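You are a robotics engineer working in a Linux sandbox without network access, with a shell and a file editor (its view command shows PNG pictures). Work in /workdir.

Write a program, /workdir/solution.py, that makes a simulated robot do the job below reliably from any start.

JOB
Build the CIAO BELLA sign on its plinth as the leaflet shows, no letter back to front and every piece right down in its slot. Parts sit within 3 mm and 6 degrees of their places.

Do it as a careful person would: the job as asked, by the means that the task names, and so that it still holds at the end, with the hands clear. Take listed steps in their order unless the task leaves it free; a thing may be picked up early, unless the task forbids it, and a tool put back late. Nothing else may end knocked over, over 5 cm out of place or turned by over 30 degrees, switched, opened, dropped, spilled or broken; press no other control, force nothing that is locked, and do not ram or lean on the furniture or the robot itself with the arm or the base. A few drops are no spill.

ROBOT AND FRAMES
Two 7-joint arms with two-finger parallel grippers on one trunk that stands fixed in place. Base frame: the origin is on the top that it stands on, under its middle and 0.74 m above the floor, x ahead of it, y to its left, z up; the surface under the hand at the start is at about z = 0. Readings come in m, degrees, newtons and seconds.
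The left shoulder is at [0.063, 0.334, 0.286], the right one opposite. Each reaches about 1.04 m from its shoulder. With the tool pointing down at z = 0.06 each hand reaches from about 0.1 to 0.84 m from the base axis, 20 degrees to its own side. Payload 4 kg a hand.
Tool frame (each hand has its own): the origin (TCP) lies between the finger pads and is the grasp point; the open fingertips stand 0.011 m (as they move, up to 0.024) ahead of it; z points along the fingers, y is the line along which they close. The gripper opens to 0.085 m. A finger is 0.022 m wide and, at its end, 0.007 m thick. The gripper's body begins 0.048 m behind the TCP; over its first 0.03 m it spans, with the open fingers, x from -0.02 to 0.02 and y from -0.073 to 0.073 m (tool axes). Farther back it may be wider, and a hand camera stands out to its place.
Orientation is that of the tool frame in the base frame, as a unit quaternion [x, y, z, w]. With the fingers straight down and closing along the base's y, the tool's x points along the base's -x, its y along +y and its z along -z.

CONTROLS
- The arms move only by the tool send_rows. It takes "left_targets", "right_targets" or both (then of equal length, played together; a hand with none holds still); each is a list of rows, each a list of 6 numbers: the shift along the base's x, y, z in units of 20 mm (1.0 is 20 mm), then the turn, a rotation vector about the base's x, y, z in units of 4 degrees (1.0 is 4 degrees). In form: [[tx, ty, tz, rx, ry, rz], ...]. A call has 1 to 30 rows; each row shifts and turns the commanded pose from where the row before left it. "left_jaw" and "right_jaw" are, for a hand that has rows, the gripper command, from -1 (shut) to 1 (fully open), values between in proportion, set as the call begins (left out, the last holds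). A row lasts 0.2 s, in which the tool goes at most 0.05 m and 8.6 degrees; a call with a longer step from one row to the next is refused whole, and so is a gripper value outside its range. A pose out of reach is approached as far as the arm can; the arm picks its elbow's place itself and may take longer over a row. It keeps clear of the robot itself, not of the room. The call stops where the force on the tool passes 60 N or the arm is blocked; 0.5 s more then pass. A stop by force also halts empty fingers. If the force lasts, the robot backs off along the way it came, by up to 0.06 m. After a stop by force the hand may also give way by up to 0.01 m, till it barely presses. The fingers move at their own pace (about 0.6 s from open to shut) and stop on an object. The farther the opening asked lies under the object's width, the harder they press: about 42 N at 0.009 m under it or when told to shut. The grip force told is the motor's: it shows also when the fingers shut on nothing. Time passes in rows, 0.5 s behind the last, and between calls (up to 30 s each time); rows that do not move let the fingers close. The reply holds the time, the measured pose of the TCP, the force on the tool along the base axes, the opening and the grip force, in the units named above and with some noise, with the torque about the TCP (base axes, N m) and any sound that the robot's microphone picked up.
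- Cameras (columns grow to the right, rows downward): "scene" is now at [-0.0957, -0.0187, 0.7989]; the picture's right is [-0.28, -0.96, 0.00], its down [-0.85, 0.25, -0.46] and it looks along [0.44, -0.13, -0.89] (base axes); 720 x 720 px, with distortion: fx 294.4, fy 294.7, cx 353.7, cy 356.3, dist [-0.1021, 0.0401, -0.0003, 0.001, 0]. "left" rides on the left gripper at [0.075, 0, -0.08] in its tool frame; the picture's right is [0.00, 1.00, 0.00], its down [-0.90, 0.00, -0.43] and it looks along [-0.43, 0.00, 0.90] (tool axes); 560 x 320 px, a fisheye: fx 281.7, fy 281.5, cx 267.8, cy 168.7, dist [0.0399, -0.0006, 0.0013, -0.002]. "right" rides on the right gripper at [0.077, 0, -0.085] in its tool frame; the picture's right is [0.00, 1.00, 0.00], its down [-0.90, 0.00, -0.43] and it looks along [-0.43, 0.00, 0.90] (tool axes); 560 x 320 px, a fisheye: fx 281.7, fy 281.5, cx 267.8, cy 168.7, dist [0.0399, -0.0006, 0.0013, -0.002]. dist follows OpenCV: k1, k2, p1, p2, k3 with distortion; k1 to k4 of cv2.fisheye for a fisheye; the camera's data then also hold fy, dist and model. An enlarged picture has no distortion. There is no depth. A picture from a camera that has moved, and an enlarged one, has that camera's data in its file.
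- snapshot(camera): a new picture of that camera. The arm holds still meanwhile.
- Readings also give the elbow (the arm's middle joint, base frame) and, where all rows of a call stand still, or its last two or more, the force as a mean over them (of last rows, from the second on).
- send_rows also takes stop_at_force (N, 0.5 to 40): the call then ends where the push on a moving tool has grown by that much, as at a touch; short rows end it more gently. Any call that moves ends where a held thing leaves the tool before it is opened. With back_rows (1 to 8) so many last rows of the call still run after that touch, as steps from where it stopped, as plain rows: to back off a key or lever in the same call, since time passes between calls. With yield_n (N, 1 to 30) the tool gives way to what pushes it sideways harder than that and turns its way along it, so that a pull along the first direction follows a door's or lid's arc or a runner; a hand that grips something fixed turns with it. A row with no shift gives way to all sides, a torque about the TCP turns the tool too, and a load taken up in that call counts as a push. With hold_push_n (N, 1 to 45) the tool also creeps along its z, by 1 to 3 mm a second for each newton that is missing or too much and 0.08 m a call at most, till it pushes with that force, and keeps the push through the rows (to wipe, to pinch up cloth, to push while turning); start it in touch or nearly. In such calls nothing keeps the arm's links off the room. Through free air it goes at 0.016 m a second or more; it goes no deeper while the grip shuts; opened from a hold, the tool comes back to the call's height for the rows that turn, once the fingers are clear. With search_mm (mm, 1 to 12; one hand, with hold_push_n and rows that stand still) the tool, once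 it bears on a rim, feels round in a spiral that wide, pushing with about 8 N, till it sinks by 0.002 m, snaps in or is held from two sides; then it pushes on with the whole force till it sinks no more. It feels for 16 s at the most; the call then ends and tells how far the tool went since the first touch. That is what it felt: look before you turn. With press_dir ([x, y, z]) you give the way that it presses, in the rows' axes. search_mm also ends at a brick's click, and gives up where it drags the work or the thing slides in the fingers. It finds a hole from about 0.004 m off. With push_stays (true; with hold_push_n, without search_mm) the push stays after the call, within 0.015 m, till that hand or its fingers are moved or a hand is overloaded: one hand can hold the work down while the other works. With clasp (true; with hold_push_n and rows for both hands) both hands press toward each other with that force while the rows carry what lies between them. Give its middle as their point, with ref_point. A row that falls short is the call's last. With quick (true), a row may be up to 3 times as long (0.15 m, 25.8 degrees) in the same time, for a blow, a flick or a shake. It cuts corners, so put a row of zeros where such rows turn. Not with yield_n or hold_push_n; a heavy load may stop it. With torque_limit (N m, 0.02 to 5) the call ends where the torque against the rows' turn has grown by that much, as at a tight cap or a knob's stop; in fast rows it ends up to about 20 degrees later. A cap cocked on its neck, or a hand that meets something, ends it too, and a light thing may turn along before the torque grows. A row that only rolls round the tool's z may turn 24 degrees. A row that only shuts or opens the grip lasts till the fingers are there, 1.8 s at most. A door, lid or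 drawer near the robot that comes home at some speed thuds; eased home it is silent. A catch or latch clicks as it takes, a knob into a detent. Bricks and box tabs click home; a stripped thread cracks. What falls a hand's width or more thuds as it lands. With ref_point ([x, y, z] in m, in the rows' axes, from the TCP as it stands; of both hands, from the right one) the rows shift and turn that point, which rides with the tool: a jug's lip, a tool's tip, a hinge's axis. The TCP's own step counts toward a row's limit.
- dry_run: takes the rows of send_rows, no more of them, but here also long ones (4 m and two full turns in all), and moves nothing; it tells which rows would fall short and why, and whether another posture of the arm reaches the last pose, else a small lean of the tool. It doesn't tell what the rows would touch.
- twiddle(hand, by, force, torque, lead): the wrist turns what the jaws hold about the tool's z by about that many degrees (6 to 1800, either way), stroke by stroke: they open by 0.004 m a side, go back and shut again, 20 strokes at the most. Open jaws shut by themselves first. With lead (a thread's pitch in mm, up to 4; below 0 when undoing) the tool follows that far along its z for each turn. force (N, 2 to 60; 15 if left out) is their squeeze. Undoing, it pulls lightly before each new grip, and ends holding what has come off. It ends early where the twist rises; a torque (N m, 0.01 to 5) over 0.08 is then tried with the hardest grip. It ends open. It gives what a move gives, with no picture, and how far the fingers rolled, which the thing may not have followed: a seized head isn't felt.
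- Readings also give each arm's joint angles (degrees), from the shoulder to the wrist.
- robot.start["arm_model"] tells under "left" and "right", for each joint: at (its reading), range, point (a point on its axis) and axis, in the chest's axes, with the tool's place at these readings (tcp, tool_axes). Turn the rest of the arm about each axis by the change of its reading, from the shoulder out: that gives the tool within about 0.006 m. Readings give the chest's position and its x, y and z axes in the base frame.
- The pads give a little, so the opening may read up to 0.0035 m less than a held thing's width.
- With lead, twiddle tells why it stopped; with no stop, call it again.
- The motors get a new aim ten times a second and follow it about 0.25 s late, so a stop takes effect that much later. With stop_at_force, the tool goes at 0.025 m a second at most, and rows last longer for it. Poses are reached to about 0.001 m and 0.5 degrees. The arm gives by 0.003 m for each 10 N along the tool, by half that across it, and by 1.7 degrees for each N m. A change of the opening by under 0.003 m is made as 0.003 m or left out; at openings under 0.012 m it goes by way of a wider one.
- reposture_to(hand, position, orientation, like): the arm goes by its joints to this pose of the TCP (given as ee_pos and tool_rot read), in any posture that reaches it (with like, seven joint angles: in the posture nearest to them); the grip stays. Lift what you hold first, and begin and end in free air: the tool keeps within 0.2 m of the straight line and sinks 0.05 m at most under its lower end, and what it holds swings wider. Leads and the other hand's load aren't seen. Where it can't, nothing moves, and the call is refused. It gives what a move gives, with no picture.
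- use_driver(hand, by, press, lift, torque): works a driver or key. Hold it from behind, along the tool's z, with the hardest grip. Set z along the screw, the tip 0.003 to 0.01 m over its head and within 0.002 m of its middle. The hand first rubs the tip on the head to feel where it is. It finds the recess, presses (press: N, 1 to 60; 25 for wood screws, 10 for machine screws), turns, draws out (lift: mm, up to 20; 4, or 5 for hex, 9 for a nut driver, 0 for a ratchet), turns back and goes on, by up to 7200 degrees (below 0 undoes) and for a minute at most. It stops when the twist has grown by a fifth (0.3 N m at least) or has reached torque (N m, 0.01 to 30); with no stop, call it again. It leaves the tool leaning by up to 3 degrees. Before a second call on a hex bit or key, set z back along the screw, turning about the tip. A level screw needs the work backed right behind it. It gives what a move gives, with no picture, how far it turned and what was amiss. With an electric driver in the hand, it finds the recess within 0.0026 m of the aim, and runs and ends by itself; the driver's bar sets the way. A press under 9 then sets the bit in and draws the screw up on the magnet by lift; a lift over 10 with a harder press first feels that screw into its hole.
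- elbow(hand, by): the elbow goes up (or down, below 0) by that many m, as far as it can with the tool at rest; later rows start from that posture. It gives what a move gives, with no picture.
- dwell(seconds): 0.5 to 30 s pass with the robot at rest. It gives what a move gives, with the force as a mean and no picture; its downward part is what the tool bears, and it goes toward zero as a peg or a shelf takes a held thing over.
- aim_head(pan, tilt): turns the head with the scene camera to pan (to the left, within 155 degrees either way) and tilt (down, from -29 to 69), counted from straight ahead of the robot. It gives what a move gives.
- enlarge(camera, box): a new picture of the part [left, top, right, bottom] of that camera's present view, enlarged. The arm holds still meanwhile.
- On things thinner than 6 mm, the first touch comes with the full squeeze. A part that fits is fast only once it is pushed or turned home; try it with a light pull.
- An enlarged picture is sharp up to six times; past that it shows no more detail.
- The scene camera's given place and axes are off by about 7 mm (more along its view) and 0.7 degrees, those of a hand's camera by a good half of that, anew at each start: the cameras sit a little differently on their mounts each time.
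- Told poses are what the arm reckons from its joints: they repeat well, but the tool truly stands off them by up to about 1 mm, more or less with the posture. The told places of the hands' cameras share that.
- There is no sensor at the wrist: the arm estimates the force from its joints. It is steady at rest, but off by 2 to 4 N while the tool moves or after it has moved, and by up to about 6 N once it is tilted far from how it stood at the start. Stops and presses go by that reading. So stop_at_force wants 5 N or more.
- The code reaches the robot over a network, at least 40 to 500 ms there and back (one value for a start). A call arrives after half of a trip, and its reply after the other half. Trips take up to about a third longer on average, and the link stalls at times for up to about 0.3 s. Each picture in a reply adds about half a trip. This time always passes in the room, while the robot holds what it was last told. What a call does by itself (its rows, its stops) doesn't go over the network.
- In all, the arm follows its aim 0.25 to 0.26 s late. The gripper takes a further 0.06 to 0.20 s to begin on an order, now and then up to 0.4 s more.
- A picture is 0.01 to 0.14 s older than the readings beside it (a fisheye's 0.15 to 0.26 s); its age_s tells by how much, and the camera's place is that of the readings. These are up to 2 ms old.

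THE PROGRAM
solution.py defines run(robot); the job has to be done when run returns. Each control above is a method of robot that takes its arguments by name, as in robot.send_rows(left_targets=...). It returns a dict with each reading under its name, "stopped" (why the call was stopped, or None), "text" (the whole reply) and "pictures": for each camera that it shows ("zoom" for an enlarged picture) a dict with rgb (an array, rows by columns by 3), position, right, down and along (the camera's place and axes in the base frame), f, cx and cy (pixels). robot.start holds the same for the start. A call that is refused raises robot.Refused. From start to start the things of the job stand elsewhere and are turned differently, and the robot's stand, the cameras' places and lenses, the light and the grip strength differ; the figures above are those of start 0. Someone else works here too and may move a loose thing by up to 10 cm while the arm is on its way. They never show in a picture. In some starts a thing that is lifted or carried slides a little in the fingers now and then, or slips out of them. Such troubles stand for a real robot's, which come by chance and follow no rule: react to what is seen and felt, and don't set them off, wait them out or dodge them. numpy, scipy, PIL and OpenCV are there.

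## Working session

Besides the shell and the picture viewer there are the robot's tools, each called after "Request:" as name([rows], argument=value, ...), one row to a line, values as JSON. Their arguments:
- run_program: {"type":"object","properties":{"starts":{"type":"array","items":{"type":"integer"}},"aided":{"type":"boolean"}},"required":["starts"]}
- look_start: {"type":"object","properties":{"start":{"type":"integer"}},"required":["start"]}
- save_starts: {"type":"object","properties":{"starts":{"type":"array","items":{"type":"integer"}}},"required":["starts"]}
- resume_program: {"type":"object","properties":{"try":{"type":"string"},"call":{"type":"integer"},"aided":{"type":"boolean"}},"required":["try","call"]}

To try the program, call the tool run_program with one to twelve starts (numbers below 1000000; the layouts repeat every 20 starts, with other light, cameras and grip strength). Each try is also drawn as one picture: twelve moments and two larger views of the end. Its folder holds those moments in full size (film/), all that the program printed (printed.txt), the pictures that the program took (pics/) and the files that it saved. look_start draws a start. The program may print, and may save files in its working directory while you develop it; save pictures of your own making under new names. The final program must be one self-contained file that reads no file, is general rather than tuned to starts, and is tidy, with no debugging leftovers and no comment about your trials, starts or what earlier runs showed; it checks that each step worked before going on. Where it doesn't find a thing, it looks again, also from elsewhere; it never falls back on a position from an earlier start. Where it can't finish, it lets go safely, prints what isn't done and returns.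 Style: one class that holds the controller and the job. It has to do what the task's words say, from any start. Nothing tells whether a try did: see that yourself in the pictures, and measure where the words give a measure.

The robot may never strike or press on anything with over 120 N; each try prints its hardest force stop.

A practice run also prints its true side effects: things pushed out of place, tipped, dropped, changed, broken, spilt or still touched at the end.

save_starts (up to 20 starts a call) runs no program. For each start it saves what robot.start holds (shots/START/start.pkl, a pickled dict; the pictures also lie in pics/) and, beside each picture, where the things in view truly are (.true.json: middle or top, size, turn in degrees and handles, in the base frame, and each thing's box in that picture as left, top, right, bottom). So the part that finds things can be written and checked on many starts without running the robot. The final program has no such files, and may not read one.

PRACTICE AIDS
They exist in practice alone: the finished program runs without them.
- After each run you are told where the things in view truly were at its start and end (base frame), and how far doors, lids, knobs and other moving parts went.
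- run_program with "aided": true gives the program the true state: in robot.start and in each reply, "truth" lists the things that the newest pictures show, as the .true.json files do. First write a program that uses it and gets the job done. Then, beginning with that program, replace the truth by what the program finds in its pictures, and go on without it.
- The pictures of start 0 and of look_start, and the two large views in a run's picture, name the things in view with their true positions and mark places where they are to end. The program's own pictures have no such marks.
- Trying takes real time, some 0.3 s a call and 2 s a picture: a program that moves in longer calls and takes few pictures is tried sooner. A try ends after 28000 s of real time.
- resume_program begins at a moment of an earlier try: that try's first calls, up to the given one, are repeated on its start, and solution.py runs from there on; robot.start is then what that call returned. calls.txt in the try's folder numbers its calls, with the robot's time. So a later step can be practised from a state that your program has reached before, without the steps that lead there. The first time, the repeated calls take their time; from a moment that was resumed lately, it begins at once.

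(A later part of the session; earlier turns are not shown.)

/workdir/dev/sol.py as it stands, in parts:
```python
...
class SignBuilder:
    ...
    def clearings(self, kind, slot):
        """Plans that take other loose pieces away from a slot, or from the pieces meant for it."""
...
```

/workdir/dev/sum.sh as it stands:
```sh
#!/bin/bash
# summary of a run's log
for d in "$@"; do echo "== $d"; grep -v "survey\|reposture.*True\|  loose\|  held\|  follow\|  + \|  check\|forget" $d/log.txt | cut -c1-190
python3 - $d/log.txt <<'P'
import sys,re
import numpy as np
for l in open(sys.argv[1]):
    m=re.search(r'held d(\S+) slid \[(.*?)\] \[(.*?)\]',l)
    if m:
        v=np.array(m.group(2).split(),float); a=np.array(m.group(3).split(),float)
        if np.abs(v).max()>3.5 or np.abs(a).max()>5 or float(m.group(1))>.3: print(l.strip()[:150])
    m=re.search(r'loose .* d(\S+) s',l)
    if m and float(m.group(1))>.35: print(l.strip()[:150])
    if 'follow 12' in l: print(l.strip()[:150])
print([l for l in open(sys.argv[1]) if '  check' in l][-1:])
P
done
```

```bash
cd /workdir && cp -r src src_v4
dev/sum.sh runs/016_start* | grep -v "  + \|lean 0 w16 cost [012]\|calibrated\|table name\|    s \|^\[.*plans 3" | cut -c1-175
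```

```text
== runs/016_start20
[46 82s]   rec upright scene 46 [ 0.2   -0.548  0.05 ] pink A h122 l0 d0.17 | pink E h120 l0 d0.23 | pink B h120 l0 d0.23
[46 82s]   rec fallen scene 46 [ 0.2   -0.548  0.05 ] pink B h118 l0 d0.25 | pink B h116 l99 d0.28 | pink B h-65 l95 d0.30
[46 82s]   rec leaning scene 46 [ 0.2   -0.548  0.05 ] pink B h117 l20 d0.28 | pink B h-83 l81 d0.31 | pink B h117 l19 d0.31
[53 82s]   rec upright right 53 [ 0.151 -0.453  0.05 ] blue I h117 l0 d0.35 | blue C h-60 l0 d0.36 | blue A h124 l0 d0.37
[53 82s]   rec fallen right 53 [ 0.151 -0.453  0.05 ] blue I h-48 l102 d0.33 | blue I h118 l1 d0.48 | blue I h121 l51 d0.49
[53 82s]   rec leaning right 53 [ 0.151 -0.453  0.05 ] blue I h-61 l159 d0.37 | blue I h-58 l142 d0.42 | blue I h-60 l179 d0.45
[53 82s] inspect [ 0.183 -0.521  0.054]
[58 131s] inspect [ 0.156 -0.465  0.041]
[61 136s] inspect [ 0.155 -0.456  0.051]
[72 152s] APPROACH True pink B (184.2 -519.4 21.0 h-63.8 l0.2) d0.07 s0.99 right lean 12 w16 cost 3.2 ('low', 0) [-63.  14.  -5. 130.   0.  48.  -6.]
[151 308s] APPROACH True pink L (221.7 -426.9 19.6 h-64.2 l0.3) d0.13 s1.00 right lean 32 w16 cost 5.2 (460.0 0.0 16.0 h-60.0 l0.0) [-39.  24.  10. 126. -14.  62.  -5.]
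[199 394s] APPROACH True pink A (281.1 -548.9 20.2 h115.7 l0.2) d0.12 s1.00 right lean 0 w16 cost 4.5 (460.0 0.0 16.0 h90.0 l0.0) [-31.  16.  17. 126.  -7.  39. -12.]
[230 449s] stop: stopped in row 7 (left hand): the held thing left the tool; the commanded pose is now the measured one
[230 451s] Setback: the pink A slipped out of the fingers.
[236 461s]   rec upright scene 236 [ 0.427 -0.094  0.03 ] pink A h89 l0 d0.20 | pink A h124 l0 d0.41 | pink A h37 l0 d0.43
[236 461s]   rec fallen scene 236 [ 0.427 -0.094  0.03 ] pink A h89 l0 d0.21 | pink A h35 l0 d0.46 | pink A h130 l2 d0.49
[236 461s]   rec leaning scene 236 [ 0.427 -0.094  0.03 ] pink A h89 l0 d0.25 | pink A h-165 l153 d0.37 | pink A h-88 l112 d0.37
[238 461s] inspect [ 0.401 -0.09   0.048]
[243 490s] inspect [ 0.363 -0.146  0.122]
[247 501s]   rec upright right 247 [ 0.429 -0.084  0.03 ] pink A h90 l0 d0.27 | pink A h144 l0 d0.48 | pink A h52 l0 d0.50
[247 501s]   rec fallen right 247 [ 0.429 -0.084  0.03 ] pink A h90 l0 d0.25 | pink A h106 l90 d0.45 | pink A h144 l1 d0.46
[247 501s]   rec leaning right 247 [ 0.429 -0.084  0.03 ] pink A h91 l4 d0.32 | pink A h90 l0 d0.36 | pink A h94 l65 d0.41
[255 534s] APPROACH True pink A (402.3 -89.8 15.7 h90.5 l0.3) d0.25 s0.61 left lean 35 w50 cost 7.7 (460.0 0.0 16.0 h150.0 l0.0) [ 37.  66.  -3.  44. -19.  97. 143.]
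[336 669s] APPROACH True blue I (154.3 -459.0 20.8 h116.0 l0.1) d0.15 s0.98 right lean 22 w16 cost 2.7 ('high', 2) [-57.  16.   2. 133.  -3.  54.  -3.]
[414 810s] REFUSED reposture_to it found no way there; nothing moved
[414 810s] reposture right False [ -80.  -53. -126.   77.  -43.   71.  -93.] -> [  75.   43.    0.   79.    0.   58. -125.]
[423 823s] REFUSED reposture_to it found no way there; nothing moved
[423 823s] reposture right False [-112.  -22. -149.   97.  -12.   64.   56.] -> [49. 20.  0. 98.  0. 62. 41.]
[464 897s] The sign is built.
[464 897s] real 1609 s, cpu 239 s
[135 274s]   held d0.08 slid [-1.1  0.1 -3.8] [-0.1  3.3 -0.1] in slot (-0.9 -0.4 92.4 h-0.0 l3.2) plinth moved [-0.1  0.1 -0.4] agree [0.95 0.96]
[268 549s]   held d0.13 slid [-0.2 -0.9  3.8] [-0.1 -0.1 -0.1]
[293 587s]   held d0.05 slid [ 0.6  0.3 -4. ] [-0.  -0.2  0.1] in slot (0.1 -0.5 92.9 h179.9 l0.1) plinth moved [ 0.   0.  -0.5] agree [0.93 0.93]
['[464 897s]   check L0.11 E0.06 L0.14 C0.10 O0.10 A0.06 l0.11 l0.07 B0.09 I0.11 A0.07\n']
== runs/016_start26
[84 182s] REFUSED reposture_to it found no way there; nothing moved
[84 182s] reposture left False [-80. -62. -78. 121. -60.  85. -51.] -> [  49.   17.    0.  123.    0.   39. -123.]
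[93 200s] REFUSED reposture_to it found no way there; nothing moved
[93 200s] reposture left False [ -80.  -44. -122.   85.  -38.   72.   52.] -> [71. 33.  0. 86.  0. 61. 19.]
[137 310s] APPROACH True pink L (314.3 -486.3 19.3 h-74.6 l0.2) d0.11 s1.00 right lean 0 w16 cost 6.1 (420.0 -340.0 16.0 h-60.0 l0.0) [-31.  14.  -2. 129.   1.  37. -45.]
[160 355s] APPROACH True pink L (420.3 -340.5 16.0 h-60.0 l0.0) d0.13 s0.94 left lean 12 w16 cost 3.6 ('low', 3) [62. 62. -0. 37.  1. 69. -2.]
[185 409s] APPROACH True pink A (350.9 -618.5 19.0 h105.2 l0.2) d0.05 s1.00 right lean 0 w16 cost 5.6 (420.0 -340.0 16.0 h120.0 l0.0) [-39.  26.   8. 109.  -5.  45. -25.]
[208 453s] APPROACH True pink A (420.6 -340.5 16.0 h120.0 l0.0) d0.10 s0.96 left lean 12 w16 cost 3.3 ('low', 4) [62. 66. -1. 29.  1. 74. -2.]
[366 811s] APPROACH True yellow lemon (82.7 -423.2 16.2 h10.9 l0.0) d0.12 s0.96 right lean 45 w50 cost 6.7 (420.0 -340.0 16.0 h180.0 l0.0) [-69.  39.  14. 129.  -7.  59.  10.]
[409 900s] The sign is built.
[409 900s] real 1511 s, cpu 185 s
[68 145s]   held d0.09 slid [  1.1  -1.2 -13.3] [ 0.2 -0.3 -0.3] in slot (0.3 0.1 82.3 h0.1 l0.5) plinth moved [ 0.9 -1.5 -0.1] agree [0.98 1.  ]
[169 369s]   held d0.11 slid [-2.1 -0.2 -4.5] [-0.2  2.7 -0.2] in slot (-2.4 -0.4 91.0 h-0.4 l3.0) plinth moved [0.2 0.4 0.1] agree [0.92 0.97]
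[375 827s]   held d0.48 slid [ 0.4 -1.1 -0.4] [-2.4  0.7 -0. ]
[379 836s]   held d0.52 slid [-0.2  1.4 -0.1] [ 2.   0.5 -0.3]
['[409 900s]   check L0.10 A0.05 L0.11 E0.08 B0.08 C0.11 A0.11 O0.08 I0.11 l0.11 l0.16\n']
== runs/016_start27
[58 143s] APPROACH True pink B (224.7 -420.9 20.2 h-87.0 l0.3) d0.06 s1.00 left lean 12 w16 cost 4.3 ('low', 0) [77. 66. -1. 28. -1. 74. 11.]
[83 192s] REFUSED reposture_to it found no way there; nothing moved
[83 192s] reposture right False [ -75.  -46. -124.   97.  -66.   50. -112.] -> [  74.   34.    0.   98.  -12.   27. -154.]
[84 192s] APPROACH True pink E (191.7 248.8 19.7 h89.5 l0.4) d0.06 s1.00 right lean 22 w16 cost 5.0 ('low', 1) [ -75.  -46. -124.   97.  -66.   50. -112.]
[92 210s] REFUSED reposture_to it found no way there; nothing moved
[92 210s] reposture right False [ -94.  -35. -150.   91.   -6.   77.   34.] -> [70. 32.  0. 92.  7. 77. 17.]
[110 248s] REFUSED reposture_to it found no way there; nothing moved
[110 248s] reposture right False [ -94.  -65. -123.   43.  -50.   88.   39.] -> [72. 58.  0. 44. -0. 78. 18.]
[119 264s] REFUSED reposture_to it found no way there; nothing moved
[119 264s] reposture right False [-65. -42. -88. 118. -45.  71. -94.] -> [  60.   12.    0.  119.    0.   49. -150.]
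[166 353s] APPROACH True pink A (304.0 -486.1 19.0 h92.6 l0.3) d0.05 s1.00 right lean 12 w16 cost 3.5 ('low', 4) [-13.  11.   9. 136.  20.  30.  97.]
[219 465s] APPROACH True blue I (222.0 -354.1 17.8 h92.9 l0.2) d0.09 s0.99 right lean 32 w16 cost 4.0 ('high', 2) [-45.  19.   5. 138. -26.  53. -16.]
[246 520s] APPROACH True blue A (192.9 384.3 22.7 h89.3 l0.1) d0.12 s0.91 left lean 32 w16 cost 3.3 ('high', 3) [-57.  18.   3. 137. -20.  55. -14.]
[254 536s] REFUSED reposture_to it found no way there; nothing moved
[254 536s] reposture left False [ -84.  -24. -111.  114.  -64.   57.  -84.] -> [  48.   12.    0.  116.  -40.   34. -108.]
[271 568s] APPROACH True blue O (192.0 316.6 21.6 h89.2 l0.2) d0.07 s0.98 left lean 52 w16 cost 5.7 (420.0 200.0 16.0 h60.0 l0.0) [-64.  33.  -4. 139. -25.  58.  -7.]
[367 763s] The sign is built.
[367 763s] real 1328 s, cpu 160 s
['[367 763s]   check A0.14 L0.10 L0.15 B0.05 E0.09 C0.11 I0.09 O0.08 A0.08 l0.17 l0.17\n']
== runs/016_start35
[50 96s]   rec upright scene 50 [0.234 0.507 0.05 ] blue A h82 l0 d0.21 | blue O h75 l0 d0.42 | blue C h74 l0 d0.51
[50 96s]   rec fallen scene 50 [0.234 0.507 0.05 ] blue A h83 l1 d0.32 | blue A h-112 l106 d0.45 | blue A h-111 l180 d0.49
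[50 96s]   rec leaning scene 50 [0.234 0.507 0.05 ] blue A h130 l69 d0.49 | blue A h25 l24 d0.51 | blue A h-67 l107 d0.51
[51 96s]   rec upright scene 51 [ 0.481 -0.291  0.03 ] yellow lemon h156 l0 d0.17
[51 96s]   rec fallen scene 51 [ 0.481 -0.291  0.03 ] yellow lemon h112 l89 d0.15 | yellow lemon h156 l1 d0.19 | yellow lemon h-27 l179 d0.50
[55 96s] inspect [0.219 0.483 0.053]
[59 130s]   rec upright left 59 [0.221 0.484 0.05 ] blue A h83 l0 d0.21 | blue I h83 l0 d0.45 | blue C h-97 l0 d0.45
[59 130s]   rec fallen left 59 [0.221 0.484 0.05 ] blue A h82 l2 d0.44 | blue A h113 l3 d0.58 | blue A h-147 l180 d0.68
[59 130s]   rec leaning left 59 [0.221 0.484 0.05 ] blue A h-19 l50 d0.48 | blue A h-140 l153 d0.49 | blue A h-89 l129 d0.53
[59 130s] inspect [ 0.452 -0.278  0.026]
[64 147s] inspect [ 0.44  -0.271  0.044]
[103 214s] APPROACH True pink E (204.7 350.4 17.8 h82.9 l0.2) d0.07 s1.00 left lean 52 w16 cost 6.8 (380.0 330.0 16.0 h-120.0 l0.0) [ 45.  38. -26. 140.  38.  65. -12.]
[167 320s] stop: stopped in row 3 (left hand): it sank and bears again, or is held from two sides; the commanded pose is now th
[177 345s] APPROACH True pink L (286.3 407.7 20.1 h82.9 l0.3) d0.11 s1.00 left lean 12 w16 cost 2.9 ('low', 3) [-19.  12.  12. 134. -17.  43. -39.]
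[282 551s] APPROACH True blue A (220.1 484.3 19.8 h83.2 l0.2) d0.21 s0.97 left lean 22 w16 cost 1.9 ('high', 3) [-58.  20.  -1. 125. -11.  55. -18.]
[305 589s] no way right
[305 589s] no way right
[308 623s] APPROACH True blue O (210.8 415.5 22.5 h83.1 l0.1) d0.10 s0.85 left lean 22 w16 cost 2.9 ('high', 4) [-38.  13.  16. 135. -18.  53. -15.]
[384 766s] The sign is built.
[384 766s] real 1324 s, cpu 204 s
['[384 766s]   check L0.11 A0.07 L0.07 B0.10 E0.12 C0.10 I0.14 O0.10 l0.11 A0.09 l0.12\n']
== runs/016_start36
[55 101s] inspect [0.176 0.504 0.053]
[59 129s] inspect [0.12  0.628 0.053]
[64 142s] inspect [0.148 0.566 0.051]
[77 168s] REFUSED reposture_to it found no way there; nothing moved
[77 168s] reposture left False [ -93.  -32. -146.  104.  -34.   42.   46.] -> [ 67.  29.   0. 104.  -5.  35.  17.]
[78 168s] APPROACH True pink B (242.4 -138.1 20.8 h-80.5 l0.2) d0.08 s1.00 left lean 12 w16 cost 3.7 ('low', 0) [ -93.  -32. -146.  104.  -34.   42.   46.]
[86 181s] REFUSED reposture_to it found no way there; nothing moved
[86 181s] reposture left False [-143.   -8. -108.  132.  -22.   54.  139.] -> [-24.   2.   0. 133. -14.  50. 124.]
[104 216s] APPROACH True pink E (174.9 504.2 21.0 h114.3 l0.0) d0.10 s1.00 left lean 12 w16 cost 3.7 ('low', 1) [-81.  10. -14. 136.  -9.  43. -41.]
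[176 362s] stop: stopped in row 3 (left hand): it sank and bears again, or is held from two sides; the commanded pose is now th
[290 610s] APPROACH True blue O (148.5 567.0 20.3 h114.5 l0.0) d0.10 s0.98 left lean 12 w16 cost 1.7 ('high', 4) [-71.  15.  10. 127. -13.  48. -25.]
[341 715s] REFUSED reposture_to it found no way there; nothing moved
[341 715s] reposture left False [-98. -69. -90.  87. -69.  91. -80.] -> [  46.   39.    0.   88.    0.   53. -130.]
[350 730s] REFUSED reposture_to it found no way there; nothing moved
[350 730s] reposture left False [ -91.  -27. -107.  106.  -27.   68.   82.] -> [ 40.  13.   0. 108.   0.  60.  49.]
[364 751s] The sign is built.
[364 751s] real 1306 s, cpu 165 s
[115 238s]   held d0.06 slid [3.6 0.7 5.3] [ 0.3  0.9 -0.3] in slot (3.8 0.5 102.0 h-0.4 l0.9) plinth moved [-0.2  0.1 -0.3] agree [1.   0.98]
[169 351s]   held d0.06 slid [3.2 0.3 6.3] [ 0.1 -0.9  0.5] in slot (3.5 1.2 101.4 h0.5 l0.8) plinth moved [-0.7 -0.4  0.1] agree [0.99 0.95]
[274 571s]   held d0.19 slid [2.8 0.2 6.3] [ 0.1  0.9 -0. ] in slot (-3.1 0.4 102.4 h179.9 l1.0) plinth moved [ 0.  -0.6 -0.4] agree [0.81 0.87]
[300 628s]   held d0.17 slid [ 4.6 -0.5  5.9] [-0.3  0.3  0.2] in slot (-5.1 -0.2 101.9 h180.0 l0.6) plinth moved [0.3 0.1 0. ] agree [0.85 0.86]
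['[364 751s]   check A0.11 L0.11 B0.08 L0.13 C0.10 I0.13 l0.09 l0.10 E0.09 A0.11 O0.12\n']
== runs/016_start37
[50 104s]   rec upright scene 50 [0.251 0.384 0.05 ] blue O h74 l0 d0.23 | blue C h75 l0 d0.36 | blue C h-107 l0 d0.41
[50 104s]   rec fallen scene 50 [0.251 0.384 0.05 ] blue O h74 l1 d0.28 | blue A h75 l1 d0.44 | blue A h-118 l180 d0.49
[50 104s]   rec leaning scene 50 [0.251 0.384 0.05 ] blue O h-128 l118 d0.50 | blue A h-83 l122 d0.56 | blue A h176 l105 d0.60
[51 104s]   rec upright scene 51 [ 0.235 -0.26   0.05 ] blue I h82 l0 d0.19 | blue C h82 l0 d0.45 | blue A h82 l0 d0.46
[51 104s]   rec fallen scene 51 [ 0.235 -0.26   0.05 ] blue I h83 l1 d0.29 | blue I h70 l0 d0.56 | blue I h122 l51 d0.74
[51 104s]   rec leaning scene 51 [ 0.235 -0.26   0.05 ] blue I h82 l0 d0.21 | blue I h-113 l118 d0.35 | blue I h-180 l152 d0.71
[53 104s]   rec upright scene 53 [ 0.081 -0.159  0.03 ] yellow lemon h154 l0 d0.22
[53 104s]   rec fallen scene 53 [ 0.081 -0.159  0.03 ] yellow lemon h154 l0 d0.23 | yellow lemon h-26 l178 d0.30 | yellow lemon h-23 l102 d0.33
[53 104s]   rec leaning scene 53 [ 0.081 -0.159  0.03 ] yellow lemon h-26 l171 d0.27 | yellow lemon h-22 l134 d0.39 | yellow lemon h153 l8 d0.41
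[55 104s] inspect [ 0.062 -0.148  0.045]
[140 371s] stop: stopped in row 3 (left hand): it sank and bears again, or is held from two sides; the commanded pose is now th
[256 646s] APPROACH True blue A (266.5 444.5 19.5 h74.2 l0.3) d0.15 s0.78 left lean 22 w16 cost 2.0 ('high', 3) [-33.  21.  15. 124. -18.  56. -14.]
[282 710s] REFUSED reposture_to it found no way there; nothing moved
[282 710s] reposture right False [ -95.  -62. -140.   42.  -38.   73.   15.] -> [75. 58.  0. 43.  1. 66. -2.]
[283 710s] APPROACH True blue O (247.7 378.7 20.4 h74.1 l0.3) d0.23 s0.89 right lean 12 w16 cost 2.2 ('high', 4) [ -95.  -62. -140.   42.  -38.   73.   15.]
[359 879s] The sign is built.
[359 879s] real 1441 s, cpu 200 s
['[359 879s]   check L0.11 L0.11 A0.06 E0.13 B0.08 C0.15 O0.11 A0.13 I0.14 l0.11 l0.14\n']
== runs/016_start38
[14 24s] REFUSED reposture_to it found no way there; nothing moved
[14 24s] reposture left False [ -76.  -47. -101.   87.  -37.   82.  100.] -> [65. 26.  0. 89.  9. 70. 56.]
[60 128s] APPROACH True pink B (218.6 -301.4 20.3 h-84.2 l0.4) d0.07 s1.00 left lean 0 w16 cost 3.2 ('low', 0) [76. 54. -1. 51.  1. 74.  8.]
[317 600s] APPROACH True yellow lemon (169.4 367.8 16.9 h17.5 l0.1) d0.12 s0.80 left lean 42 w16 cost 4.4 (220.0 330.0 16.0 h30.0 l0.0) [-21.  33.  -4. 128.   2.  62.  -2.]
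[339 638s] REFUSED reposture_to it found no way there; nothing moved
[339 638s] reposture right False [ -94.  -66. -134.   38.  -42.   86.  -30.] -> [ 76.  62.   0.  39.   0.  79. -46.]
[348 651s] REFUSED reposture_to it found no way there; nothing moved
[348 651s] reposture right False [-87. -38. -90. 107. -39.  77. -82.] -> [  39.   12.    0.  109.    0.   59. -129.]
[353 654s]   plinth not shown 0.24
[363 670s] The sign is built.
[363 670s] real 1286 s, cpu 158 s
['[363 670s]   check L0.10 E0.13 A0.08 L0.09 B0.06 C0.10 O0.06 A0.06 I0.12 l0.11 l0.12\n']
== runs/016_start39
[288 548s] no way left
[288 548s] plans 2 cpu 28 yellow lemon (183.2 -382.3 17.0 h53.6 l0.0) d0.11 s0.92
[317 630s] APPROACH True yellow lemon (183.2 -382.3 17.0 h53.6 l0.0) d0.11 s0.92 right lean 42 w16 cost 3.2 ('high', 5) [ 18.  31. -11. 137.  27.  56.   1.]
[339 663s] The sign is built.
[339 663s] real 1201 s, cpu 183 s
[67 136s]   held d0.07 slid [-0.   1.  -4.5] [ 0.2  0.8 -0.2] in slot (-0.8 1.0 91.4 h-0.0 l1.1) plinth moved [0.4 0.2 0.1] agree [0.97 1.  ]
[225 428s]   held d0.19 slid [-0.5  0.3 -5.4] [ 0.2 -1.4  0.1] in slot (0.3 0.2 39.7 h-179.9 l1.2) plinth moved [ 0.3 -0.2  0.7] agree [0.87 0.87]
['[339 663s]   check L0.12 L0.16 E0.08 A0.12 B0.08 C0.10 O0.07 A0.09 I0.11 l0.12 l0.17\n']
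```

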